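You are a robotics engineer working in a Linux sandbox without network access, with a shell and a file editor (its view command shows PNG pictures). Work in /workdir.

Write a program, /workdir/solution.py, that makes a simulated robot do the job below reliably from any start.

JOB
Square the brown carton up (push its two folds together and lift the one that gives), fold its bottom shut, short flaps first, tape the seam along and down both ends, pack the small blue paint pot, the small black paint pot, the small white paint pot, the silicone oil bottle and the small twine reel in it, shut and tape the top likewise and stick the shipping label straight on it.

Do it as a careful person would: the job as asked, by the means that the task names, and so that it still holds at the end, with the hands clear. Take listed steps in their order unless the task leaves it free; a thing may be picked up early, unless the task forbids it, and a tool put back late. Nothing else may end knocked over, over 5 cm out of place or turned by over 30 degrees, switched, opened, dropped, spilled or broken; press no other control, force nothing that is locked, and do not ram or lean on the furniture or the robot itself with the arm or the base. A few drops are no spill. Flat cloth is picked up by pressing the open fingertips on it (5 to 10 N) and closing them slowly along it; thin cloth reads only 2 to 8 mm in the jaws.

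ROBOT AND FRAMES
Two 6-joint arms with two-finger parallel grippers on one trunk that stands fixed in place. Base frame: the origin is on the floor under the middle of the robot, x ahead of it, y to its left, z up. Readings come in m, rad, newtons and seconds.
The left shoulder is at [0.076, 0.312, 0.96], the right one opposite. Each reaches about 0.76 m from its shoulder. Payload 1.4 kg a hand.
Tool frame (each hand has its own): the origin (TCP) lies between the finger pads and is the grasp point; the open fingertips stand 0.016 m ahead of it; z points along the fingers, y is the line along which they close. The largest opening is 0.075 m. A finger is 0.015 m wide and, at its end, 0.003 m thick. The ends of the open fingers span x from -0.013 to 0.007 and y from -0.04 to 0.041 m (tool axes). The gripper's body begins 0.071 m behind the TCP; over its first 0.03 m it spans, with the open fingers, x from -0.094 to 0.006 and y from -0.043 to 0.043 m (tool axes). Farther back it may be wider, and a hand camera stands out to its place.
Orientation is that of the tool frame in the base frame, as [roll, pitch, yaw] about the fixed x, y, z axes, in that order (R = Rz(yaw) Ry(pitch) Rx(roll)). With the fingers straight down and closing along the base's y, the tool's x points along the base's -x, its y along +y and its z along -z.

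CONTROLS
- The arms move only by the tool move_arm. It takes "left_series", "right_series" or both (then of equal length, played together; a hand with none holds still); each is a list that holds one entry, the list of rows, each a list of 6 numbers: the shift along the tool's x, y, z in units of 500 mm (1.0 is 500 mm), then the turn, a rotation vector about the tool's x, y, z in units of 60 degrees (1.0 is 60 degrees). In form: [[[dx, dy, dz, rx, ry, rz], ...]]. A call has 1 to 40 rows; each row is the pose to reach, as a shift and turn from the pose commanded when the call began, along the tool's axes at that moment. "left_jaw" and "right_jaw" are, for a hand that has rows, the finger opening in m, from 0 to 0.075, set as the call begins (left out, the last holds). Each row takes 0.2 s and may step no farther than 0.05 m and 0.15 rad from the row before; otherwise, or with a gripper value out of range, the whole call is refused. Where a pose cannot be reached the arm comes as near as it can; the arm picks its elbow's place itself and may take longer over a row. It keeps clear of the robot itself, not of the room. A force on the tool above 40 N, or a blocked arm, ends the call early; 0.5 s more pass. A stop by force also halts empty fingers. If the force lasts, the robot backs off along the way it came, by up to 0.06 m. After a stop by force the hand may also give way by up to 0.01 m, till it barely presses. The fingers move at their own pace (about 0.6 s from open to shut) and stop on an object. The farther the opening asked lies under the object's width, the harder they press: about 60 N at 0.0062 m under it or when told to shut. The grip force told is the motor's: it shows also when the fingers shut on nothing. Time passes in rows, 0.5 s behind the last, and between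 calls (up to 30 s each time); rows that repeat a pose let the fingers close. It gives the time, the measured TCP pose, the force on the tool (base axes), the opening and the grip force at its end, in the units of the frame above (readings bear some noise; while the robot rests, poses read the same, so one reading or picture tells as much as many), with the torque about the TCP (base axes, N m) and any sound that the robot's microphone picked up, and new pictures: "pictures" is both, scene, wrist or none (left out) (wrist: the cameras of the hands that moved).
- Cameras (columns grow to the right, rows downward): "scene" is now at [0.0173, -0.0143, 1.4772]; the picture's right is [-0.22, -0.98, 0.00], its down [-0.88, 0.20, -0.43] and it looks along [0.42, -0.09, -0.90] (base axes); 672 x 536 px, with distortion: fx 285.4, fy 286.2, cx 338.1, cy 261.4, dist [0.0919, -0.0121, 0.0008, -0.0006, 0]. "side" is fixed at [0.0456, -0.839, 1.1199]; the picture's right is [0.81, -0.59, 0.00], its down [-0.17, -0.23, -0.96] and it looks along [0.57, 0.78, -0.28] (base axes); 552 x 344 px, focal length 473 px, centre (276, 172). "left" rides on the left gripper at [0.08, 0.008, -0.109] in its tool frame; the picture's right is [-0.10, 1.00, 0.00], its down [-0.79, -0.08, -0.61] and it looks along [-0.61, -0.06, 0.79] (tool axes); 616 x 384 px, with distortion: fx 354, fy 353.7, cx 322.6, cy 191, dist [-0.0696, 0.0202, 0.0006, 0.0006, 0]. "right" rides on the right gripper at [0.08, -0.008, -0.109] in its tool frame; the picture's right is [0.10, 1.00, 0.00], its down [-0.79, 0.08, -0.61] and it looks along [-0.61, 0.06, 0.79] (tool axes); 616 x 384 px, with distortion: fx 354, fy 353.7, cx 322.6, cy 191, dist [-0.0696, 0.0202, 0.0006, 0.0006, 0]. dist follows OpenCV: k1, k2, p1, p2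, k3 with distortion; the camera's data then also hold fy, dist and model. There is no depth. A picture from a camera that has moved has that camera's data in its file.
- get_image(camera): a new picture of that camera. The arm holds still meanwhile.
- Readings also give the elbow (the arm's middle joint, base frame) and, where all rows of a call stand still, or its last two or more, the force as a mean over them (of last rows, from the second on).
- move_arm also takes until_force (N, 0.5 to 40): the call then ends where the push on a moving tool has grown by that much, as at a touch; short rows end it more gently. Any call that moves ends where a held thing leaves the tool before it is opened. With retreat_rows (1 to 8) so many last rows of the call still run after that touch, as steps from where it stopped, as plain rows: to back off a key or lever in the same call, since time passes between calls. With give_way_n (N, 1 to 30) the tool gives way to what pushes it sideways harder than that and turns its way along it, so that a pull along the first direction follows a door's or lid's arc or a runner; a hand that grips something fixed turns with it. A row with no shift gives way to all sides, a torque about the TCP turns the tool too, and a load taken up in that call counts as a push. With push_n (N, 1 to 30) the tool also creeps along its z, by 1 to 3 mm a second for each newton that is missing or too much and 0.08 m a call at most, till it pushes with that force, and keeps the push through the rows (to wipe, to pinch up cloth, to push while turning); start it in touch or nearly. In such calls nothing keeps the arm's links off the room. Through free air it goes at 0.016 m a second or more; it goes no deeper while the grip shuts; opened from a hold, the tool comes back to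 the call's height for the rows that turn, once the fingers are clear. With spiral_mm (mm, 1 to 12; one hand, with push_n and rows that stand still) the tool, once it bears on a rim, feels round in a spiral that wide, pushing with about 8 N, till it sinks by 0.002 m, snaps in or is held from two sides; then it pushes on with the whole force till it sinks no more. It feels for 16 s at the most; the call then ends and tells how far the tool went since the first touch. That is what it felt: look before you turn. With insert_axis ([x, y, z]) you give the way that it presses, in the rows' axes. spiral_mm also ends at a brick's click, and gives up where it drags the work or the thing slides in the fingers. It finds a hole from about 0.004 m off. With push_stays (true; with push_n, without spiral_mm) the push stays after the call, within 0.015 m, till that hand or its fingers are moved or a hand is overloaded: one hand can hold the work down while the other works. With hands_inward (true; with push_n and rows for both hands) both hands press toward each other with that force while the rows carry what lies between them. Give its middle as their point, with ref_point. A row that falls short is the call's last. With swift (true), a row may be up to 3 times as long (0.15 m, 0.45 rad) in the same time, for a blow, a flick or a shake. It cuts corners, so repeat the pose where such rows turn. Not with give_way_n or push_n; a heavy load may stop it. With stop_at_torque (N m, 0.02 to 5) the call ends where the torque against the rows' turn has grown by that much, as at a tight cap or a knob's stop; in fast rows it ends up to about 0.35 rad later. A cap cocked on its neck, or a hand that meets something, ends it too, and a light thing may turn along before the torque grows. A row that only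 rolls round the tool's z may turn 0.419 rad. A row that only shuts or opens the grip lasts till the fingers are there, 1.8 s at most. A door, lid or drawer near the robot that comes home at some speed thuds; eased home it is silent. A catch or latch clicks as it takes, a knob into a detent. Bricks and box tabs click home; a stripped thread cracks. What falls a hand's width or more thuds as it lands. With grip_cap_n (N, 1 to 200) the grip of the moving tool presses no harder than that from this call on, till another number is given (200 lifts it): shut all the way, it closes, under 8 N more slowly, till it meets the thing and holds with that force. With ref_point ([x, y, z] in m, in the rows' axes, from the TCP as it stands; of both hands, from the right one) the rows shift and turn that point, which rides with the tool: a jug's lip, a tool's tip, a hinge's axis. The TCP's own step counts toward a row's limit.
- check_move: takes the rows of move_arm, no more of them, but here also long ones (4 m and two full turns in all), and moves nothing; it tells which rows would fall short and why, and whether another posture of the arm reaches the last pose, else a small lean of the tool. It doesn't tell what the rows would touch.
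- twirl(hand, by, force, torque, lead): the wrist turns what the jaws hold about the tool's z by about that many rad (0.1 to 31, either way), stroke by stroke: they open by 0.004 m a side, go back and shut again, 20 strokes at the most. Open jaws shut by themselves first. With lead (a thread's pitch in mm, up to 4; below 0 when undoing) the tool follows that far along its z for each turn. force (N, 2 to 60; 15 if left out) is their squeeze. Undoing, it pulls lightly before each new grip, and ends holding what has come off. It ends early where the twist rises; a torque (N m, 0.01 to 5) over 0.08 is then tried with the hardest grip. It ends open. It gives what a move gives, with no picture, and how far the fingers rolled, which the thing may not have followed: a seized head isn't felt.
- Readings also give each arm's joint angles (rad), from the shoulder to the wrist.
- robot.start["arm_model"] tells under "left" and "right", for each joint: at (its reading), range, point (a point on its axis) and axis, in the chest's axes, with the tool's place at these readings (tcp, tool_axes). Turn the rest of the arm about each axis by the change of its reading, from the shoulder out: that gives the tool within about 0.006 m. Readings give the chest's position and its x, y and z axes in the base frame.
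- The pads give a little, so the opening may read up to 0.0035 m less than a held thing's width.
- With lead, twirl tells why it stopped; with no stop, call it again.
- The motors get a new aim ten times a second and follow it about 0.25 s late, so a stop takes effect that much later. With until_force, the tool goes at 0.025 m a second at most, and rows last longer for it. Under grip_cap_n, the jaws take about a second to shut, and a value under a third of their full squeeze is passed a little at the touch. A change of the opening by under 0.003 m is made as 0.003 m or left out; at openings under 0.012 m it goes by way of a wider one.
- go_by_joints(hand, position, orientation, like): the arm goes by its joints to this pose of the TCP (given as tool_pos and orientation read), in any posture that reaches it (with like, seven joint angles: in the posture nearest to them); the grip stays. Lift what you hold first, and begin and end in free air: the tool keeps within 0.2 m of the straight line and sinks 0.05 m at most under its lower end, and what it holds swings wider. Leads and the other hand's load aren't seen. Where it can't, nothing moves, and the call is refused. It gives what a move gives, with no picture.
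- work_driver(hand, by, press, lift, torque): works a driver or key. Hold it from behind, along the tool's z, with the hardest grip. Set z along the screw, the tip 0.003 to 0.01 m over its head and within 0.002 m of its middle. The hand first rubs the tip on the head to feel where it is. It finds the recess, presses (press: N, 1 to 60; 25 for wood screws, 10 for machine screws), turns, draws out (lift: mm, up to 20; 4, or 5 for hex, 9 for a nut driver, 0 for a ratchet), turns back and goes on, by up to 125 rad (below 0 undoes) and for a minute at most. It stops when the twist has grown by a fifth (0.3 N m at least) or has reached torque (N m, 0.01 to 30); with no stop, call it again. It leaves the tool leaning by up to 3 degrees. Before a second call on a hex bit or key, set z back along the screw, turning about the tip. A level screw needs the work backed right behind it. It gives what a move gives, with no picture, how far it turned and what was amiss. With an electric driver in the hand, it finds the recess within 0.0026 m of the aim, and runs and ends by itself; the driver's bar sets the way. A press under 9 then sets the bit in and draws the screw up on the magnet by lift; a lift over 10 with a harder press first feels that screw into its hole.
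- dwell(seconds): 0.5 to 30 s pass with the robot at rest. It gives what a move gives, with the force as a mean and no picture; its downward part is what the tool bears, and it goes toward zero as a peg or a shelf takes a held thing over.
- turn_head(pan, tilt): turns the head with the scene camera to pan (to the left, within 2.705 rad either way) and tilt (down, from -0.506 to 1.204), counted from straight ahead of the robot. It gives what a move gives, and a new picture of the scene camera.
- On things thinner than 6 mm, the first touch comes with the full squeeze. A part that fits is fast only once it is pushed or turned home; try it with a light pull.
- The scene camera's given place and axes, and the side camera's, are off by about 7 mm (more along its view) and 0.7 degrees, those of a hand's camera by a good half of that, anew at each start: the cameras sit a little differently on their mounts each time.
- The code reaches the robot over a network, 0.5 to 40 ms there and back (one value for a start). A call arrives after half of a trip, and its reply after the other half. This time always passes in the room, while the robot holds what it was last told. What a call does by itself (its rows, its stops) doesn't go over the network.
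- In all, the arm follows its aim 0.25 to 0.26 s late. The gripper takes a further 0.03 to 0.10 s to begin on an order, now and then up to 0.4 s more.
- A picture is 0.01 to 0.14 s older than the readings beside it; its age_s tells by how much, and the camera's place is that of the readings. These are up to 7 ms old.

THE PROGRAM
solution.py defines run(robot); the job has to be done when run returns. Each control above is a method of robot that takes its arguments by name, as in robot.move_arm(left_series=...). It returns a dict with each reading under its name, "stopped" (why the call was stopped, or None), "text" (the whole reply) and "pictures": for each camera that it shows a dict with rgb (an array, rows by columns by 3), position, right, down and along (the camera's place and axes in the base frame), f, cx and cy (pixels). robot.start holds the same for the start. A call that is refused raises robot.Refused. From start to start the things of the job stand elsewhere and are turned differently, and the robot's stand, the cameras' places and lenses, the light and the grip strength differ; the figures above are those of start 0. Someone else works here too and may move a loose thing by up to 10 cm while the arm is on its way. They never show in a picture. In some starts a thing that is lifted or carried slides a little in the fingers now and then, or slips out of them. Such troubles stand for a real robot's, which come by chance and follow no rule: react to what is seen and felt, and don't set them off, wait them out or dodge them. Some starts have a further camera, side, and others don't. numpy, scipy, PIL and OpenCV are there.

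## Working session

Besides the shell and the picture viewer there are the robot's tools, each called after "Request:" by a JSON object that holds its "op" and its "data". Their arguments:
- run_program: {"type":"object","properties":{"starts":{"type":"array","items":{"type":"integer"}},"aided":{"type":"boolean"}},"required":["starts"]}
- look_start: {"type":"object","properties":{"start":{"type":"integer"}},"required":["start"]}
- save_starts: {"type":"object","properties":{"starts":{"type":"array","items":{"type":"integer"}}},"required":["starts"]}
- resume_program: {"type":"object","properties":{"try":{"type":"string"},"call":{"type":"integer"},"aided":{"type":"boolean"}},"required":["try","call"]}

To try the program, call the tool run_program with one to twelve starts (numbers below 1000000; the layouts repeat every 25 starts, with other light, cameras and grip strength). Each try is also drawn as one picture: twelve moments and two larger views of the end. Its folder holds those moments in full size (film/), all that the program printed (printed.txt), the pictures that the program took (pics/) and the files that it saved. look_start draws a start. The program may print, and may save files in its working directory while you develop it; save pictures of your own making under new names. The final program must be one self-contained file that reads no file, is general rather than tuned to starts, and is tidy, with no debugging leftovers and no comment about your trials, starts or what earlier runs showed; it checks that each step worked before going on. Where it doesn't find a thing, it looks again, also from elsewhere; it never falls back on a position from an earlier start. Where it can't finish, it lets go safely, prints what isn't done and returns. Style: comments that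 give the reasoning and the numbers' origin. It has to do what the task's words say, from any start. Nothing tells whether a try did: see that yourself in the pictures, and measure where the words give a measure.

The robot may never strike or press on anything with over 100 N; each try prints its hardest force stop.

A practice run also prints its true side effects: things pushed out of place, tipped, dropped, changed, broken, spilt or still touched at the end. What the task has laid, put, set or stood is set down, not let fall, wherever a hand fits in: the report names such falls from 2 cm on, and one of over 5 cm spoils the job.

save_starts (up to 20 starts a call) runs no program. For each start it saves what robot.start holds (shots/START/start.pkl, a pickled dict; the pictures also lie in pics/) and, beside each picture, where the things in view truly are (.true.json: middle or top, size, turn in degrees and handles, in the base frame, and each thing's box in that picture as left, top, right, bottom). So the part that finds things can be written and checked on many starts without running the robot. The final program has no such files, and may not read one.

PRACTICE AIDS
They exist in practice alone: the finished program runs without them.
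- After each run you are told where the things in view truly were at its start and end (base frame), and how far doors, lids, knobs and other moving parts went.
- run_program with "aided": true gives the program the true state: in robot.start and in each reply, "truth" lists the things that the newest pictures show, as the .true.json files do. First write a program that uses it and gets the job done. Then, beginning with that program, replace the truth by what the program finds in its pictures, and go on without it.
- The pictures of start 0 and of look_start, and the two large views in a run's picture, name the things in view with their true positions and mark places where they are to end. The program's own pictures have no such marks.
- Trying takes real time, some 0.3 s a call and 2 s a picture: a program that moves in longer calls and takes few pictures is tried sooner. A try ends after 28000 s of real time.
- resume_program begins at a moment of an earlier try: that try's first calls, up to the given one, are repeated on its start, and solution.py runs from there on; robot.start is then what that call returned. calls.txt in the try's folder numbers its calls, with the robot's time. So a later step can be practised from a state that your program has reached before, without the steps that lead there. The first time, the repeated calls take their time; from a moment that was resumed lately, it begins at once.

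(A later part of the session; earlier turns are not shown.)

```bash
cd /workdir; cat > solution.py <<'E'
import numpy as np, time, os, cv2
from scipy.spatial.transform import Rotation as Rot, Slerp
def pose(r,h):
    return np.array(r[h+'_tool_pos']), Rot.from_euler('xyz',r[h+'_orientation']).as_matrix()
def run(robot):
    print(os.getcwd(), [a for a in dir(robot) if not a.startswith('_')])
    cmd={h:pose(robot.start,h) for h in ('left','right')}
    def go(h,p,R,**k):
        p0,R0=cmd[h]
        d=R0.T@(np.array(p)-p0); rv=Rot.from_matrix(R0.T@R).as_rotvec()
        n=int(max(np.linalg.norm(d)/0.04,np.linalg.norm(rv)/0.12))+1
        rows=[list(d*(i/n)/0.5)+list(rv*(i/n)/(np.pi/3)) for i in range(1,n+1)]
        t=time.time()
        r=robot.move_arm(**{h+'_series':[rows]},**k)
        cmd[h]=(np.array(p),R)
        pp,RR=pose(r,h)
        print(h,np.round(p,3),'err',np.round(pp-p,4),np.round(np.degrees(Rot.from_matrix(RR@R.T).as_rotvec()),1),r['stopped'],r[h+'_ft_force'],round(time.time()-t,2))
        return r
    D=np.diag([-1.,1,-1])
    def R(yaw=0,pitch=0,roll=0): return Rot.from_euler('ZYX',[yaw,pitch,roll],degrees=True).as_matrix()@D
    r=go('right',[0.42,-0.40,0.95],R(0,10),pictures='wrist')
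    print(r['text']); print([k for k in r]); print(r.get('truth'))
    r=go('right',[0.42,-0.38,0.87],R(0,10),pictures='wrist')
    r=go('right',[0.40,-0.30,0.85],R(-50,-10),pictures='wrist')
    r=go('right',[0.42,-0.50,0.85],R(40,-10),pictures='wrist')
    r=go('right',[0.55,-0.15,0.95],R(0,-40),pictures='wrist')
    r=go('right',[0.66,-0.12,0.88],R(0,-40),pictures='wrist')
    r=go('right',[0.2,-0.55,1.0],R(0,0))
    r=robot.turn_head(pan=-0.3,tilt=0.95)
    r=go('left',[0.47,0.15,0.88],R(0,-15),pictures='wrist')
    r=go('left',[0.50,0.22,0.85],R(-60,-30),pictures='wrist')
E
```

```text
(no output)
```

Request:
{"op": "run_program", "data": {"starts": [6], "aided": true}}

```text
start 6: the program ran to its end; ended at 23 s after 10 calls; force stops 0; side effects: none; picture: runs/003_start6/film.png
truly, at the start (base frame, m): brown carton middle [0.406, -0.089, 0.742], turned -84.0 degrees; small blue paint pot middle [0.435, 0.258, 0.776], turned -99.0 degrees; brown carton inside top [0.362, -0.094, 0.821], turned -84.0 degrees; small black paint pot middle [0.433, 0.18, 0.776], turned -91.0 degrees; small white paint pot middle [0.431, 0.102, 0.776], turned -83.0 degrees; silicone oil bottle middle [0.354, 0.226, 0.783], turned -91.0 degrees; small twine reel middle [0.352, 0.136, 0.772], turned 89.0 degrees; shipping label middle [0.549, 0.126, 0.815], turned -98.0 degrees; brown carton left bottom flap middle [0.317, -0.071, 0.748], turned to 0.0 degrees (shut 90.0, open 0.0); brown carton front bottom flap middle [0.316, -0.099, 0.742], turned to 0.0 degrees (shut 90.0, open 0.0); brown carton left wall middle [0.403, -0.061, 0.748], turned to 2.0 degrees (shut 90.0, open 0.0); brown carton back bottom flap middle [0.334, -0.253, 0.751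], turned to 0.0 degrees (shut 90.0, open 0.0); brown carton left top flap middle [0.488, -0.052, 0.748], turned to 0.0 degrees (shut 90.0, open 0.0); brown carton right bottom flap middle [0.341, -0.28, 0.744], turned to -0.0 degrees (shut 90.0, open 0.0); brown carton back wall middle [0.423, -0.243, 0.751], turned to 178.0 degrees (shut 90.0, open 0.0); brown carton front top flap middle [0.495, -0.079, 0.742], turned to 0.0 degrees (shut 90.0, open 0.0)
truly, at the end (base frame, m): brown carton middle [0.406, -0.089, 0.742], turned -84.0 degrees; small blue paint pot middle [0.435, 0.258, 0.776], turned -99.0 degrees; brown carton inside top [0.362, -0.094, 0.821], turned -84.0 degrees; small black paint pot middle [0.433, 0.18, 0.776], turned -91.0 degrees; small white paint pot middle [0.431, 0.102, 0.776], turned -83.0 degrees; silicone oil bottle middle [0.354, 0.226, 0.783], turned -91.0 degrees; small twine reel middle [0.352, 0.136, 0.772], turned 89.0 degrees; shipping label middle [0.549, 0.126, 0.815], turned -98.0 degrees; label feeder middle [0.575, 0.122, 0.777], turned -98.0 degrees; order board middle [0.391, 0.181, 0.743], turned -91.0 degrees; yellow towel middle [0.635, 0.386, 0.762], its own corners [[0.579, 0.43, 0.741], [0.541, 0.346, 0.768], [0.567, 0.319, 0.741], [0.775, 0.324, 0.743]], 28% lying open; brown carton left top flap middle [0.488, -0.052, 0.748], turned to 0.0 degrees (shut 90.0, open 0.0); brown carton left wall middle [0.403, -0.061, 0.748], turned to 2.0 degrees (shut 90.0, open 0.0); brown carton front top flap middle [0.495, -0.079, 0.742], turned to 0.0 degrees (shut 90.0, open 0.0); brown carton left bottom flap middle [0.317, -0.071, 0.748], turned to 0.0 degrees (shut 90.0, open 0.0); red tape gun middle [0.433, -0.453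, 0.769], turned -12.0 degrees
truly, parts that move: brown carton left bottom flap turns from 90 (shut) to 0 (open) degrees: 0 at the start, 0 to 0 on the way, 0 at the end; brown carton front bottom flap turns from 90 (shut) to 0 (open) degrees: 0 at the start, 0 to 0 on the way, 0 at the end; brown carton left wall turns from 90 (shut) to 0 (open) degrees: 2 at the start, 2 to 2 on the way, 2 at the end; brown carton back bottom flap turns from 90 (shut) to 0 (open) degrees: 0 at the start, 0 to 0 on the way, 0 at the end; brown carton left top flap turns from 90 (shut) to 0 (open) degrees: 0 at the start, 0 to 0 on the way, 0 at the end; brown carton right bottom flap turns from 90 (shut) to 0 (open) degrees: -0 at the start, -0 to -0 on the way, -0 at the end; brown carton back wall turns from 90 (shut) to 0 (open) degrees: 178 at the start, 178 to 178 on the way, 178 at the end; brown carton front top flap turns from 90 (shut) to 0 (open) degrees: 0 at the start, 0 to 0 on the way, 0 at the end
 carton right wall', 'centre': [0.426, -0.27, 0.744], 'moves': 'turns', 'axis': [-0.99, -0.11, 0.0], 'pivot': [0.418, -0.193, 0.743], 'now': 2.0, 'shut_open': [90.0, 0.0]}, {'name': 'brown carton right bottom flap', 'centre': [0.341, -0.28, 0.744], 'handles': [[0.307, -0.259, 0.744]], 'moves': 'turns', 'axis': [-0.11, 0.99, -0.03], 'pivot': [0.38, -0.275, 0.744], 'now': -0.0, 'shut_open': [90.0, 0.0]}, {'name': 'brown carton back wall', 'centre': [0.423, -0.243, 0.751], 'moves': 'turns', 'axis': [-0.99, -0.11, 0.0], 'pivot': [0.435, -0.347, 0.749], 'now': 178.0, 'shut_open': [90.0, 0.0]}, {'name': 'brown carton back bottom flap', 'centre': [0.334, -0.253, 0.751], 'handles': [[0.307, -0.29, 0.751]], 'moves': 'turns', 'axis': [0.11, -0.99, 0.0], 'pivot': [0.373, -0.248, 0.751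], 'now': 0.0, 'shut_open': [90.0, 0.0]}, {'name': 'brown carton right top flap', 'centre': [0.512, -0.26, 0.744], 'handles': [[0.543, -0.257, 0.744]], 'moves': 'turns', 'axis': [0.11, -0.99, 0.03], 'pivot': [0.473, -0.265, 0.744], 'now': -0.0, 'shut_open': [90.0, 0.0]}, {'name': 'brown carton back top flap', 'centre': [0.513, -0.233, 0.751], 'handles': [[0.544, -0.229, 0.751]], 'moves': 'turns', 'axis': [-0.11, 0.99, 0.0], 'pivot': [0.474, -0.237, 0.751], 'now': 0.0, 'shut_open': [90.0, 0.0]}, {'name': 'brown carton front bottom flap', 'centre': [0.316, -0.099, 0.742], 'handles': [[0.282, -0.069, 0.742]], 'moves': 'turns', 'axis': [-0.11, 0.99, 0.0], 'pivot': [0.356, -0.095, 0.742], 'now': 0.0, 'shut_open': [90.0, 0.0]}, {'name': 'brown carton left wall', 'centre': [0.403, -0.061, 0.748], 'moves': 'turns', 'axis': [-0.99, -0.11, 0.0], 'pivot': [0.412, -0.138, 0.749], 'now': 2.0, 'shut_open': [90.0, 0.0]}]
right [ 0.42 -0.38  0.87] err [-0.0122  0.0305  0.0104] [-0.1 -2.2 -0. ] None [-0.6, 0.1, 0.5] 0.91
right [ 0.4  -0.3   0.85] err [-0.0151  0.032   0.0015] [ 0.4 -0.5  0.4] None [1.4, -0.7, 0.9] 1.18
right [ 0.42 -0.5   0.85] err [-0.0147  0.0342  0.0063] [-0.4 -1.7 -0.1] None [0.5, -0.4, 0.5] 1.9
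right [ 0.55 -0.15  0.95] err [-0.0172  0.0312  0.0096] [ 0.3 -1.6  0.4] None [-0.3, -1.1, 1.0] 1.43
right [ 0.66 -0.12  0.88] err [-0.0163  0.0345  0.0154] [ 0.2 -1.9 -0.4] None [-4.9, -1.4, -0.5] 1.23
right [ 0.2  -0.55  1.  ] err [-0.0167  0.0348 -0.0024] [ 0.  -1.5 -0.4] None [-0.3, 2.6, -1.1] 1.55
left [0.47 0.15 0.88] err [-0.0021  0.0026  0.0028] [-0.1  0.4 -0.4] None [-1.6, 1.4, 0.5] 1.64
left [0.5  0.22 0.85] err [ 0.0023 -0.0019  0.0057] [ 0.4 -1.1  0.3] None [-2.1, 0.0, -0.3] 1.62
```

```bash
cd /workdir; ls runs/003_start6 runs/003_start6/*/; cut -c1-600 runs/003_start6/printed.txt | head -30; cat runs/003_start6/calls.txt | cut -c1-200; grep -o "{'name': 'red tape gun'[^}]*}" runs/003_start6/printed.txt
```

```text
runs/003_start6:
calls.txt
film
film.png
pics
printed.txt
solution.py

runs/003_start6/film/:
00_0s.png
01_6s.png
02_6s.png
03_12s.png
04_12s.png
05_17s.png
06_17s.png
07_18s.png
08_18s.png
09_23s.png
10_23s.png
11_23s.png

runs/003_start6/pics/:
000_left.json
000_left.png
000_right.json
000_right.png
000_scene.json
000_scene.png
000_side.json
000_side.png
001_right.json
001_right.png
002_right.json
002_right.png
003_right.json
003_right.png
005_right.json
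005_right.png
006_right.json
006_right.png
008_right.json
008_right.png
011_scene.json
011_scene.png
012_left.json
012_left.png
013_left.json
013_left.png
/workdir/runs/003_start6 ['Refused', 'start']
right [ 0.42 -0.4   0.95] err [-0.0166  0.0348  0.0062] [ 0.1 -2.  -0.5] None [-1.8, -0.7, -1.3] 1.78
time: 2.5
left_tool_pos: [0.2409, 0.487, 0.9993]
left_orientation: [3.127, -0.002, -3.138]
left_ft_force: [0.4, 0.4, 0.1]
left_wrist_torque: [0.01, -0.01, -0.01]
left_opening: 0.0749
left_finger_force: 0.0
left_joint angles: [-0.688, 0.073, 0.0, 1.674, 1.389, 1.583, -0.684]
left_elbow: [0.09, 0.3252, 1.223]
right_tool_pos: [0.4034, -0.3652, 0.9562]
right_orientation: [3.14, -0.14, 3.133]
right_ft_force: [-1.8, -0.7, -1.3]
right_wrist_torque: [-0.01, 0.01, -0.02]
right_opening: 0.0749
right_finger_force: 0.0
right_joint angles: [-0.159, 0.621, 0.0, 1.134, 1.524, 1.59, -0.15]
right_elbow: [0.2319, -0.328, 1.1751]
right hand out of reach, approached as far as the arm can: row 10 (row 10: joint 4 at its end (1 is at the shoulder); short by 0.037 m and 0.017 rad)
right joints allow a turn about the tool's z of: [2.269, -1.92]
chest position: [0.0002, 0.0002, 0.96]
chest axes: [[1.0, 0.0, 0.0], [0.0, 1.0, 0.0], [0.0, 0.0, 1.0]]
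head pan, tilt: [0.093, 1.023]
['stopped', 'text', 'time', 'left_tool_pos', 'left_orientation', 'left_ft_force', 'left_wrist_torque', 'left_opening', 'left_finger_force', 'left_joint angles', 'left_elbow', 'right_tool_pos', 'right_orientation', 'right_ft_force', 'right_wrist_torque', 'right_opening', 'right_finger_force', 'right_joint angles', 'right_elbow', 'right hand out of reach, approached as far as the arm can', "right joints allow a turn about the tool's z of", 'chest position', 'chest axes', 'head pan, tilt', 'truth', 'pictures']
[{'name': 'small blue paint pot', 'centre': [0.435, 0.258, 0.776], 'size': [0.044, 0.044, 0.06], 'yaw': -99.0, 'tilt': 0, 'foot_top_z': [0.746, 0.806]}, {'name': 'brown carton inside', 'top': [0.362, -0.094, 0.821], 'size': [0.198, 0.143], 'yaw': -84.0}, {'name': 'small black paint pot', 'centre': [0.433, 0.18, 0.776], 'size': [0.044, 0.044, 0.06], 'yaw': -91.0, 'tilt': 0, 'foot_top_z': [0.746, 0.806]}, {'name': 'small white paint pot', 'centre': [0.431, 0.102, 0.776], 'size': [0.044, 0.044, 0.06], 'yaw': -83.0, 'tilt': 0, 'foot_top_z': [0.746, 0.806]}, {'name': 'silicone oil bottle', 'centre'
right [ 0.42 -0.38  0.87] err [-0.0122  0.0305  0.0104] [-0.1 -2.2 -0. ] None [-0.6, 0.1, 0.5] 0.91
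right [ 0.4  -0.3   0.85] err [-0.0151  0.032   0.0015] [ 0.4 -0.5  0.4] None [1.4, -0.7, 0.9] 1.18
right [ 0.42 -0.5   0.85] err [-0.0147  0.0342  0.0063] [-0.4 -1.7 -0.1] None [0.5, -0.4, 0.5] 1.9
right [ 0.55 -0.15  0.95] err [-0.0172  0.0312  0.0096] [ 0.3 -1.6  0.4] None [-0.3, -1.1, 1.0] 1.43
1 2.5 s move_arm
2 3.7 s move_arm
3 5.8 s move_arm
4 9.2 s move_arm
5 11.7 s move_arm
6 13.0 s move_arm
7 17.1 s move_arm
8 18.3 s turn_head
9 21.1 s move_arm
10 23.4 s move_arm
{'name': 'red tape gun', 'centre': [0.433, -0.453, 0.769], 'size': [0.307, 0.125, 0.058], 'yaw': -12.0, 'tilt': 0, 'foot_top_z': [0.74, 0.798], 'handles': [[0.338, -0.452, 0.769]]}
```

```bash
cd /workdir; cat > mont.py <<'E'
import sys,cv2,numpy as np,os,glob
# mont.py out cols scale files...
out,cols,sc=sys.argv[1],int(sys.argv[2]),float(sys.argv[3])
ims=[]
for f in sys.argv[4:]:
    crop=None
    if ':' in f: f,c=f.split(':'); crop=[int(x) for x in c.split(',')]
    im=cv2.imread(f)
    if crop: im=im[crop[1]:crop[3],crop[0]:crop[2]]
    im=cv2.resize(im,None,fx=sc,fy=sc,interpolation=cv2.INTER_CUBIC if sc>1 else cv2.INTER_AREA)
    cv2.putText(im,os.path.basename(f)[:-4],(3,14),0,0.45,(0,0,255),1)
    ims.append(im)
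H=max(i.shape[0] for i in ims);W=max(i.shape[1] for i in ims)
ims=[cv2.copyMakeBorder(i,0,H-i.shape[0],0,W-i.shape[1],0) for i in ims]
while len(ims)%cols: ims.append(np.zeros_like(ims[0]))
cv2.imwrite(out,np.vstack([np.hstack(ims[i:i+cols]) for i in range(0,len(ims),cols)]))
E
P=runs/003_start6/pics; python3 mont.py v/m.png 2 1.2 $P/001_right.png $P/002_right.png $P/003_right.png $P/005_right.png $P/012_left.png $P/013_left.png; python3 -c "
import cv2
im=cv2.imread('$P/006_right.png'); im2=cv2.imread('$P/008_right.png')
import numpy as np
cv2.imwrite('v/m2.png',cv2.resize(np.vstack([im[::-1,::-1],im2[::-1,::-1]]),None,fx=1.8,fy=1.8,interpolation=cv2.INTER_CUBIC))"
```

```text
(no output)
```

View /workdir/v/m.png

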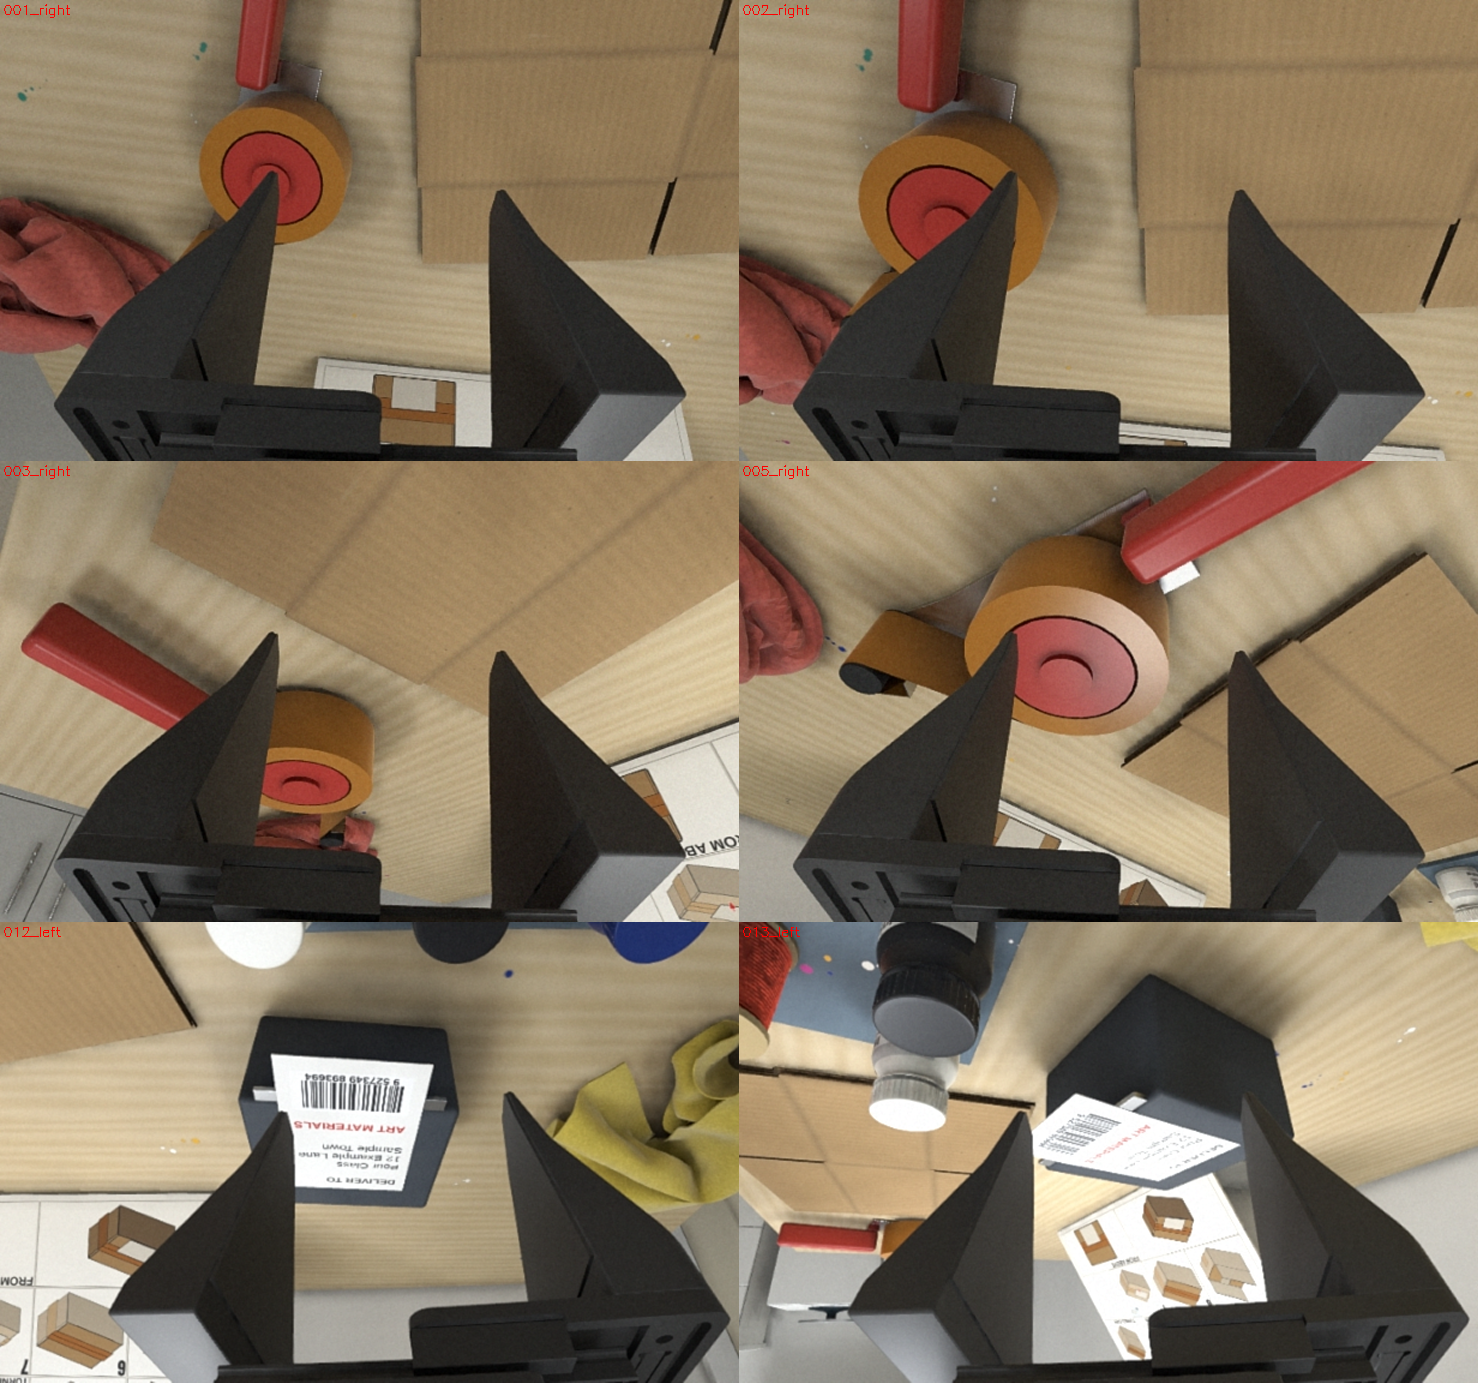

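View /workdir/v/m2.png

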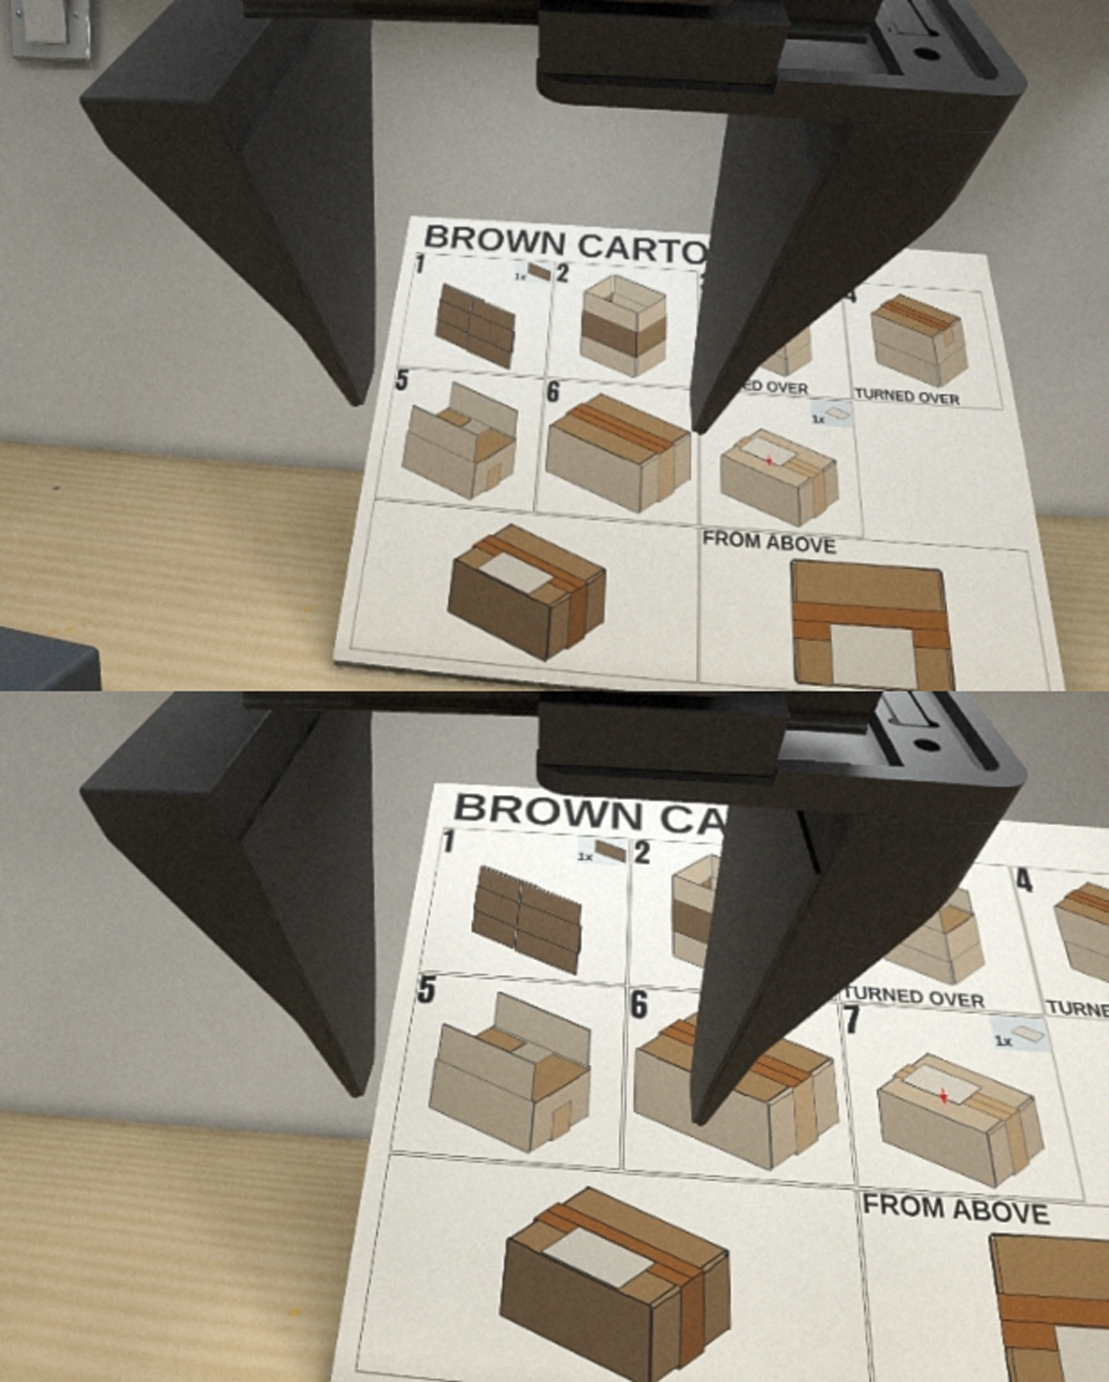

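```bash
cd /workdir; python3 - <<'E'
import pickle,numpy as np
np.set_printoptions(precision=4,suppress=True)
for s in (0,1,7):
  st=pickle.load(open(f'shots/{s}/start.pkl','rb'))
  for h in ('left','right'):
    m=st['arm_model'][h]; P=np.array(m['point']);A=np.array(m['axis']);q=np.array(m['at']);T=np.array(m['tcp']);R=np.array(m['tool_axes'])
    az=np.arctan2(-A[1][0],A[1][1]); e=np.array([np.cos(az),np.sin(az),0])
    u=P[3]-P[1]; f=P[4]-P[3]
    W6=P[5]+A[5]*np.dot(P[4]-P[5],A[5]); l=W6-P[4]
    el=lambda v:np.arctan2(v[2],v@e)
    z=R[2] ; 
    print(h,'az',az,q[0],'r',(P[1]-P[0])@e,'L',np.linalg.norm(u),np.linalg.norm(f),np.linalg.norm(l),np.linalg.norm(T-W6),
      'off',el(u)+q[1],el(f)-el(u)+q[3],el(l)-el(f)+q[4], 'z',(T-W6)/np.linalg.norm(T-W6),R[2],R[:,2],q[5:],A[1]@R[2],A[1]@R[0])
E
```

```text
left az 0.6172387423917214 -0.61715 r 0.02000623295131684 L 0.26397941207601777 0.25220913940616824 0.0740057664421425 0.1719738619083346 off 1.5706585769196528 0.2401650159034714 -0.24018484861977174 z [-0.2656  0.001  -0.9641] [-0.0103  0.0015 -0.9999] [ 0.0103  0.0015 -0.9999] [ 1.5779 -0.6145] 0.00718489 0.5765402700000001
right az 0.5564898821900514 0.55659 r 0.020033960079358794 L 0.26402867268537333 0.25224666499282006 0.07405532612284257 0.17198568411749207 off 1.5709056705473459 0.23994455153822036 -0.2400294776566143 z [-0.2604  0.0084 -0.9655] [-0.0045  0.01   -0.9999] [ 0.0045  0.01   -0.9999] [1.56   0.5524] 0.0108679 0.52463378
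left az 0.6155183384877233 -0.61558 r 0.019948421534879298 L 0.2639751124632775 0.2522017049902716 0.07395855074450448 0.17204577479712904 off 1.5705168983674955 0.2405970781947826 -0.24017847115600865 z [-0.25    0.0188 -0.9681] [ 0.0061  0.0197 -0.9998] [-0.0061  0.0197 -0.9998] [ 1.5834 -0.6138] 0.012562909999999998 0.5759303
right az 0.536337890283589 0.53634 r 0.01999698845267996 L 0.26396137975090217 0.25234306013837593 0.07396638761595015 0.17206621254880047 off 1.5710005596843106 0.24002171897266367 -0.24023580130072553 z [-0.2579  0.0108 -0.9661] [-0.0023  0.0121 -0.9999] [ 0.0023  0.0121 -0.9999] [1.5593 0.5334] 0.01157646 0.50833524
left az 0.4958512369700634 -0.49585 r 0.02000024200682955 L 0.2640236921187188 0.25221361977498363 0.07403209682131551 0.1720264374287296 off 1.5706505393698114 0.24027103240946213 -0.24025080030422874 z [-0.2514  0.0174 -0.9677] [ 0.0048  0.0192 -0.9998] [-0.0049  0.0192 -0.9998] [ 1.5855 -0.4913] 0.01460448 0.4718418
right az 0.28670605438650537 0.28676 r 0.02002819463344289 L 0.26399600375763266 0.25223469230064294 0.07395933992929721 0.17202412345027934 off 1.5708391764103704 0.24012186854904316 -0.24026022740114628 z [-0.257   0.0086 -0.9664] [-0.0013  0.0097 -1.    ] [ 0.0012  0.0097 -1.    ] [1.5612 0.2843] 0.00967188 0.28049792
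```

```bash
cd /workdir; cat > kin.py <<'E'
import numpy as np
from scipy.spatial.transform import Rotation as Rot
SIDE={'left':-1,'right':1}
SH_Z=0.96; R0=0.02; L1=0.264; L2=0.25224; BEND=0.2402; L3=0.074
TCP=np.array([0.0446,0,0.166])
LO=np.array([-2.583,-1.536,0.035,-1.536,0.035,-2.059]); HI=np.array([3.019,2.059,3.054,1.536,3.107,2.059])
UP=np.array([0,0,1.])
def unit(v):
    v=np.asarray(v,float); return v/np.linalg.norm(v)
def rot(axis,deg): return Rot.from_rotvec(unit(axis)*np.radians(deg)).as_matrix()
def Rx(d): return rot([1,0,0],d)
def Ry(d): return rot([0,1,0],d)
def Rz(d): return rot([0,0,1],d)
def T(p=(0,0,0),R=None):
    M=np.eye(4); M[:3,3]=p
    if R is not None: M[:3,:3]=R
    return M
def inv(M): return T(-M[:3,:3].T@M[:3,3],M[:3,:3].T)
def app(M,p): return np.asarray(p,float)@M[:3,:3].T+M[:3,3]
def axes(z,x):
    z=unit(z); x=np.asarray(x,float); x=unit(x-z*(x@z)); return np.c_[x,np.cross(z,x),z]
DOWN=np.diag([-1.,1,-1])
def links(h,q):
    s=SIDE[h]; az=s*q[0]; e=np.array([np.cos(az),np.sin(az),0]); t=np.array([-e[1],e[0],0])
    d=lambda a:np.cos(a)*e+np.sin(a)*UP
    sh=np.array([0.06,-0.3*s,SH_Z])+R0*e
    a=np.pi/2-q[1]; el=sh+L1*d(a); w5=el+L2*d(a-q[2]+BEND); l=d(a-q[2]-q[3]); w6=w5+L3*l
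    R=np.c_[np.cross(t,l),t,l]@Rx(np.degrees(s*(q[4]-np.pi/2)))@Rz(np.degrees(s*q[5]))
    return sh,el,w5,w6,T(w6+R@TCP,R)
def fk(h,q): return links(h,q)[4]
def ik(h,M):
    """joints and the smallest margin to a limit (rad; below 0: out of reach)"""
    s=SIDE[h]; R=M[:3,:3]; w6=M[:3,3]-R@TCP-[0.06,-0.3*s,SH_Z]
    az=np.arctan2(w6[1],w6[0]); e=np.array([np.cos(az),np.sin(az),0]); t=np.array([-e[1],e[0],0])
    z=R[:,2]; ph=np.arctan2(z[2],z@e)
    if ph>np.pi/2: ph-=2*np.pi
    l=np.cos(ph)*e+np.sin(ph)*UP
    r=w6@e-R0-L3*np.cos(ph); zz=w6[2]-L3*np.sin(ph); d=np.hypot(r,zz)
    c=(d*d-L1*L1-L2*L2)/(2*L1*L2); b=np.arccos(np.clip(c,-1,1))
    a=np.arctan2(zz,r)+np.arctan2(L2*np.sin(b),L1+L2*np.cos(b))
    N=np.c_[np.cross(t,l),t,l].T@R
    q=np.array([s*az,np.pi/2-a,b+BEND,a-b-BEND-ph,np.pi/2+s*np.arctan2(-N[1,2],N[2,2]),s*np.arctan2(-N[0,1],N[0,0])])
    m=min((q-LO).min(),(HI-q).min(),(L1+L2-0.005-d)*10)
    return q,m
E
python3 - <<'E'
from kin import *
import pickle
np.set_printoptions(precision=4,suppress=True)
for s in (0,1,7):
  st=pickle.load(open(f'shots/{s}/start.pkl','rb'))
  for h in ('left','right'):
    m=st['arm_model'][h]; q=np.delete(m['at'],2); M=fk(h,q)
    print(M[:3,3]-m['tcp']-[0,0,.96],np.abs(M[:3,:3].T-m['tool_axes']).max(),ik(h,M)[0]-q,ik(h,M)[1])
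for i in range(5):
    q=LO+(HI-LO)*np.random.rand(6); q[1]=abs(q[1])/2; q[0]/=2
    print(ik('left',fk('left',q))[0]-q)
E
cat > lib.py <<'E'
import numpy as np, time, os, cv2, json, pickle
from kin import *
np.set_printoptions(precision=3,suppress=True,linewidth=200)
HANDS=('left','right')
def reading(r,h): return T(r[h+'_tool_pos'],Rot.from_euler('xyz',r[h+'_orientation']).as_matrix())
def gap(A,B):
    return np.linalg.norm(A[:3,3]-B[:3,3]),np.linalg.norm(Rot.from_matrix(A[:3,:3].T@B[:3,:3]).as_rotvec())
def blend(A,B,u):
    rv=Rot.from_matrix(A[:3,:3].T@B[:3,:3]).as_rotvec()
    return T(A[:3,3]*(1-u)+B[:3,3]*u,A[:3,:3]@Rot.from_rotvec(rv*u).as_matrix())
def moved(M,d):
    M=M.copy(); M[:3,3]+=d; return M
class Bot:
    def __init__(s,robot):
        s.robot=robot; s.r=robot.start; s.truth={}; s.pics={}; s.n=0
        s.note(s.r)
        s.cmd={h:reading(s.r,h) for h in HANDS}
    def note(s,r):
        if 'left_tool_pos' in r: s.r=r
        for t in r.get('truth') or []: s.truth[t['name']]=t
        s.pics.update(r.get('pictures') or {})
        return r
    def pose(s,h): return reading(s.r,h)
    def force(s,h): return np.array(s.r[h+'_ft_force'])
    def look(s,cam):
        s.note(s.robot.get_image(camera=cam)); return s.pics[cam]
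    def head(s,pan,tilt):
        s.note(s.robot.turn_head(pan=pan,tilt=tilt)); return s.pics['scene']
    def play(s,paths,jaws=None,**kw):
        """paths: hand -> list of row poses"""
        n=max(len(p) for p in paths.values())
        paths={h:list(p)+[p[-1]]*(n-len(p)) for h,p in paths.items()}
        pics=kw.pop('pictures',None)
        for i in range(0,n,40):
            a=dict(kw)
            if pics and i+40>=n: a['pictures']=pics
            for h,p in paths.items():
                I=inv(s.cmd[h]); rows=[]
                for M in p[i:i+40]:
                    D=I@M; rows.append([float(x) for x in np.r_[D[:3,3]/0.5,Rot.from_matrix(D[:3,:3]).as_rotvec()/(np.pi/3)]])
                a[h+'_series']=[rows]
                if jaws and h in jaws and i==0: a[h+'_jaw']=float(jaws[h])
            r=s.note(s.robot.move_arm(**a)); s.n+=1
            for h,p in paths.items():
                short=[k for k in r if k.startswith(h+' hand')]
                if short: print('  SHORT',short[0],r[short[0]])
                s.cmd[h]=s.pose(h) if (r['stopped'] or short) else p[i:i+40][-1]
            if r['stopped']: print('  STOP',r['stopped']); break
        return r
    def steps(s,ways,v=0.04,w=0.12):
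        """ways: hand -> way points (equal number); rows played together"""
        out={h:[] for h in ways}; last={h:s.cmd[h] for h in ways}
        for k in range(len(next(iter(ways.values())))):
            n=max(int(np.ceil(max(g[0]/v,g[1]/w,1e-6))) for g in (gap(last[h],ways[h][k]) for h in ways))
            for h in ways:
                out[h]+=[blend(last[h],ways[h][k],(i+1)/n) for i in range(n)]; last[h]=ways[h][k]
        return out
    def line(s,h,*way,v=0.04,w=0.12,jaw=None,hold=0,**kw):
        p=s.steps({h:way},v,w); p[h]+=[p[h][-1]]*hold
        return s.play(p,None if jaw is None else {h:jaw},**kw)
    def both(s,L,R,v=0.04,w=0.12,jaws=None,**kw):
        return s.play(s.steps({'left':L,'right':R},v,w),jaws,**kw)
    def jpath(s,h,*way,v=0.045,w=0.14):
        out=[]; q0=np.clip(ik(h,s.cmd[h])[0],LO,HI); last=s.cmd[h]
        for M in way:
            q1,m=ik(h,M)
            if m<0: print('  UNREACHABLE',h,M[:3,3],q1,m)
            q1=np.clip(q1,LO+0.005,HI-0.005)
            fine=[fk(h,q0+(q1-q0)*u) for u in np.linspace(0,1,200)]
            for a,b in zip(fine,fine[1:]):
                d,t=gap(last,b)
                if d>v or t>w: out.append(a); last=a
            out.append(fine[-1]); last=fine[-1]; q0=q1
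        return out
    def swing(s,h,*way,jaw=None,**kw):
        return s.play({h:s.jpath(h,*way)},None if jaw is None else {h:jaw},**kw)
    def grip(s,h,jaw,rows=3,**kw): return s.play({h:[s.cmd[h]]*rows},{h:jaw},**kw)
    def show(s,h,tag=''):
        M=s.pose(h); C=s.cmd[h]
        print(f"[{s.n}] t{s.r['time']} {tag} {h} p",M[:3,3],'err',np.round((M[:3,3]-C[:3,3])*1000,1),np.round(np.degrees(Rot.from_matrix(M[:3,:3]@C[:3,:3].T).as_rotvec()),1),'F',s.r[h+'_ft_force'],'o',s.r[h+'_opening'],s.r[h+'_finger_force'],s.r.get('sound',''))
CAM={'left':([0.08,0.008,-0.109],[-0.10,1,0],[-0.61,-0.06,0.79]),'right':([0.08,-0.008,-0.109],[0.10,1,0],[-0.61,0.06,0.79])}
def cam_in_tool(h):
    p,r,a=CAM[h]; return T(p,axes(a,r))
def view_pose(h,eye,target,row=-0.25):
    """tool poses that put the hand camera at eye looking at target: the one with the best margin"""
    best=None
    for a in range(0,360,10):
        R=axes(np.subtract(target,eye),[0.01,1,0.02])@Rz(a)@Rx(np.degrees(row))
        M=T(eye,R)@inv(cam_in_tool(h)); q,m=ik(h,M)
        low=min(app(M,p)[2] for p in ([0,0.04,0.016],[0,-0.04,0.016],[-0.094,0.05,-0.07],[-0.094,-0.05,-0.07],[0.1,0,-0.11]))
        sc=min(m,0.15)+min(low,0.86)
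        if m>0 and (best is None or sc>best[0]): best=(sc,M,low)
    return best
E
python3 - <<'E'
from lib import *
g=np.array([0.54,-0.49,0.77])
for eye in ([0.54,-0.49,0.97],[0.5,-0.48,0.95],[0.60,-0.40,0.92],[0.52,-0.6,0.92],[0.62,-0.5,0.93],[0.45,-0.38,0.92],[0.44,-0.6,0.9]):
    b=view_pose('right',eye,g)
    print(eye,None if b is None else (b[2],ik('right',b[1])))
E
```

```text
[-0.0006 -0.      0.0003] 0.00018063518041937406 [ 0.  0.  0. -0.  0. -0.] 0.21653000000000033
[-0.0006  0.      0.0003] 8.076490556496903e-05 [-0.  0.  0. -0.  0. -0.] 0.17255000000000065
[-0.0006 -0.      0.0003] 0.00010313978079012302 [ 0. -0.  0.  0.  0.  0.] 0.024199999999999777
[-0.0006 -0.      0.0003] 9.235751720599542e-05 [ 0. -0.  0.  0.  0. -0.] 0.09243999999999986
[-0.0006  0.      0.0003] 9.096095255901621e-05 [ 0. -0.  0. -0.  0.  0.] 0.034140000000000725
[-0.0006  0.      0.0003] 9.412354565707052e-05 [-0.  0.  0. -0.  0.  0.] 0.18791000000000047
[ 0. -0.  0.  0. -0.  0.]
[ 0. -0.  0.  0. -0.  0.]
[ 0. -0.  0. -0.  0.  0.]
[-0.  0.  0. -0. -0.  0.]
[-0. -0. -0.  0. -0.  0.]
[0.54, -0.49, 0.97] (np.float64(0.8217679484220036), (array([-0.645,  0.973,  1.087,  1.053,  1.162,  1.739]), np.float64(0.31967572295857094)))
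[0.5, -0.48, 0.95] (np.float64(0.7991798652116413), (array([-0.67 ,  1.03 ,  1.08 ,  0.955,  1.087,  1.341]), np.float64(0.3982079441112252)))
[0.6, -0.4, 0.92] (np.float64(0.7650302564308751), (array([ 0.032,  1.187,  1.064,  1.095,  2.45 , -1.91 ]), np.float64(0.14943427332805803)))
[0.52, -0.6, 0.92] (np.float64(0.8123498071940939), (array([-0.396,  0.991,  0.93 ,  1.19 ,  1.321, -1.866]), np.float64(0.19340259031356832)))
[0.62, -0.5, 0.93] None
[0.45, -0.38, 0.92] (np.float64(0.8287397703035899), (array([-0.338,  0.796,  1.246,  0.799,  1.75 ,  0.614]), np.float64(0.5889489880744153)))
[0.44, -0.6, 0.9] (np.float64(0.8211283719332705), (array([-0.489,  0.959,  0.984,  1.063,  1.147, -1.233]), np.float64(0.3030601819033929)))
```

```bash
cd /workdir; sed -i 's/TCP=np.array(\[0.0446/TCP=np.array([0.044/' kin.py; cat > solution.py <<'E'
import sys; sys.path.insert(0,'/workdir')
from lib import *
def run(robot):
    b=Bot(robot)
    g=np.array([0.53,-0.49,0.77])
    b.swing('right',T([0.4,-0.35,0.93],DOWN))
    for eye,tg in (([0.53,-0.49,0.98],g),([0.43,-0.45,1.0],[0.43,-0.45,0.77]),([0.60,-0.40,0.94],g),([0.52,-0.6,0.93],g),([0.57,-0.50,0.95],g),([0.45,-0.38,0.92],g),([0.44,-0.6,0.92],g)):
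        v=view_pose('right',eye,tg,0.3)
        if v is None or v[2]<0.812: print('skip',eye,v and v[2]); continue
        r=b.swing('right',moved(b.cmd['right'],[0,0,0.02]),v[1],pictures='wrist'); b.show('right'); print(b.truth.get('red tape gun'))
    b.swing('right',T([0.38,-0.3,0.95],DOWN))
    # gripper portraits
    G=T([0.40,-0.08,0.98],Rz(45)@DOWN)
    b.swing('right',G)
    for R in (Rz(90),Rz(0),Rz(45)):
        G=T([0.36,-0.08,0.96],R@DOWN); print(ik('right',G))
        b.swing('right',G)
        v=view_pose('left',[0.36,0.2,1.02],[0.36,-0.08,1.04],0.1)
        b.swing('left',v[1],pictures='both',jaw=0.075)
E
```

```text
(no output)
```

Request:
{"op": "run_program", "data": {"starts": [6]}}

```text
start 6: the program ran to its end; ended at 25 s after 10 calls; force stops 0; side effects: none; picture: runs/004_start6/film.png
truly, at the start (base frame, m): brown carton middle [0.406, -0.089, 0.742], turned -84.0 degrees; small blue paint pot middle [0.435, 0.258, 0.776], turned -99.0 degrees; brown carton inside top [0.362, -0.094, 0.821], turned -84.0 degrees; small black paint pot middle [0.433, 0.18, 0.776], turned -91.0 degrees; small white paint pot middle [0.431, 0.102, 0.776], turned -83.0 degrees; silicone oil bottle middle [0.354, 0.226, 0.783], turned -91.0 degrees; small twine reel middle [0.352, 0.136, 0.772], turned 89.0 degrees; shipping label middle [0.549, 0.126, 0.815], turned -98.0 degrees; brown carton left bottom flap middle [0.317, -0.071, 0.748], turned to 0.0 degrees (shut 90.0, open 0.0); brown carton front bottom flap middle [0.316, -0.099, 0.742], turned to 0.0 degrees (shut 90.0, open 0.0); brown carton left wall middle [0.403, -0.061, 0.748], turned to 2.0 degrees (shut 90.0, open 0.0); brown carton back bottom flap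 middle [0.334, -0.253, 0.751], turned to 0.0 degrees (shut 90.0, open 0.0); brown carton left top flap middle [0.488, -0.052, 0.748], turned to 0.0 degrees (shut 90.0, open 0.0); brown carton right bottom flap middle [0.341, -0.28, 0.744], turned to -0.0 degrees (shut 90.0, open 0.0); brown carton back wall middle [0.423, -0.243, 0.751], turned to 178.0 degrees (shut 90.0, open 0.0); brown carton front top flap middle [0.495, -0.079, 0.742], turned to 0.0 degrees (shut 90.0, open 0.0)
truly, at the end (base frame, m): small blue paint pot middle [0.435, 0.258, 0.776], turned -99.0 degrees; brown carton inside top [0.362, -0.094, 0.821], turned -84.0 degrees; small black paint pot middle [0.433, 0.18, 0.776], turned -91.0 degrees; small white paint pot middle [0.431, 0.102, 0.776], turned -83.0 degrees; silicone oil bottle middle [0.354, 0.226, 0.783], turned -91.0 degrees; small twine reel middle [0.352, 0.136, 0.772], turned 89.0 degrees; shipping label middle [0.549, 0.126, 0.815], turned -98.0 degrees; brown carton left bottom flap middle [0.317, -0.071, 0.748], turned to 0.0 degrees (shut 90.0, open 0.0); brown carton left wall middle [0.403, -0.061, 0.748], turned to 2.0 degrees (shut 90.0, open 0.0); brown carton front bottom flap middle [0.316, -0.099, 0.742], turned to 0.0 degrees (shut 90.0, open 0.0); brown carton left top flap middle [0.488, -0.052, 0.748], turned to 0.0 degrees (shut 90.0, open 0.0); brown carton front top flap middle [0.495, -0.079, 0.742], turned to 0.0 degrees (shut 90.0, open 0.0); brown carton back wall middle [0.423, -0.243, 0.751], turned to 178.0 degrees (shut 90.0, open 0.0); brown carton back bottom flap middle [0.334, -0.253, 0.751], turned to 0.0 degrees (shut 90.0, open 0.0); brown carton right bottom flap middle [0.341, -0.28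, 0.744], turned to -0.0 degrees (shut 90.0, open 0.0); brown carton right wall middle [0.426, -0.27, 0.744], turned to 2.0 degrees (shut 90.0, open 0.0)
truly, parts that move: brown carton left bottom flap turns from 90 (shut) to 0 (open) degrees: 0 at the start, 0 to 0 on the way, 0 at the end; brown carton front bottom flap turns from 90 (shut) to 0 (open) degrees: 0 at the start, 0 to 0 on the way, 0 at the end; brown carton left wall turns from 90 (shut) to 0 (open) degrees: 2 at the start, 2 to 2 on the way, 2 at the end; brown carton back bottom flap turns from 90 (shut) to 0 (open) degrees: 0 at the start, 0 to 0 on the way, 0 at the end; brown carton left top flap turns from 90 (shut) to 0 (open) degrees: 0 at the start, 0 to 0 on the way, 0 at the end; brown carton right bottom flap turns from 90 (shut) to 0 (open) degrees: -0 at the start, -0 to -0 on the way, -0 at the end; brown carton back wall turns from 90 (shut) to 0 (open) degrees: 178 at the start, 178 to 178 on the way, 178 at the end; brown carton front top flap turns from 90 (shut) to 0 (open) degrees: 0 at the start, 0 to 0 on the way, 0 at the end
skip [0.53, -0.49, 0.98] 0.8111215736585771
[2] t6.4  right p [ 0.446 -0.408  0.875] err [0.7 1.2 3.8] [-1.2 -0.8  0.8] F [0.3, -0.6, 0.7] o 0.0749 0.1 
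None
skip [0.6, -0.4, 0.94] 0.791885768422
skip [0.52, -0.6, 0.93] 0.7845224122786468
skip [0.57, -0.5, 0.95] 0.7843642618013246
skip [0.45, -0.38, 0.92] 0.7800277252157244
skip [0.44, -0.6, 0.92] 0.7775498439854591
  UNREACHABLE right [ 0.4  -0.08  0.98] [ 0.595  0.786  0.73   1.626  1.571 -0.191] -0.08992358565810488
(array([ 0.722,  0.504,  1.272,  1.366,  1.571, -0.849]), np.float64(0.17031495417579934))
(array([0.569, 0.543, 1.212, 1.386, 1.571, 0.569]), np.float64(0.1498057133452011))
(array([ 0.649,  0.577,  1.16 ,  1.405,  1.571, -0.137]), np.float64(0.13102209346589144))
```

```bash
cd /workdir; P=runs/004_start6/pics; ls $P | grep png; python3 mont.py v/m.png 2 1.2 $P/001_right.png $(ls $P/*_left.png | tail -3)
```

```text
000_left.png
000_right.png
000_scene.png
000_side.png
002_right.png
008_left.png
008_scene.png
010_left.png
010_scene.png
012_left.png
012_scene.png[ WARN:0@0.007] global loadsave.cpp:275 findDecoder imread_('runs/004_start6/pics/001_right.png'): can't open/read file: check file path/integrity
Traceback (most recent call last):
  File "/workdir/mont.py", line 10, in <module>
    im=cv2.resize(im,None,fx=sc,fy=sc,interpolation=cv2.INTER_CUBIC if sc>1 else cv2.INTER_AREA)
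cv2.error: OpenCV(4.12.0) /io/opencv/modules/imgproc/src/resize.cpp:4208: error: (-215:Assertion failed) !ssize.empty() in function 'resize'
```

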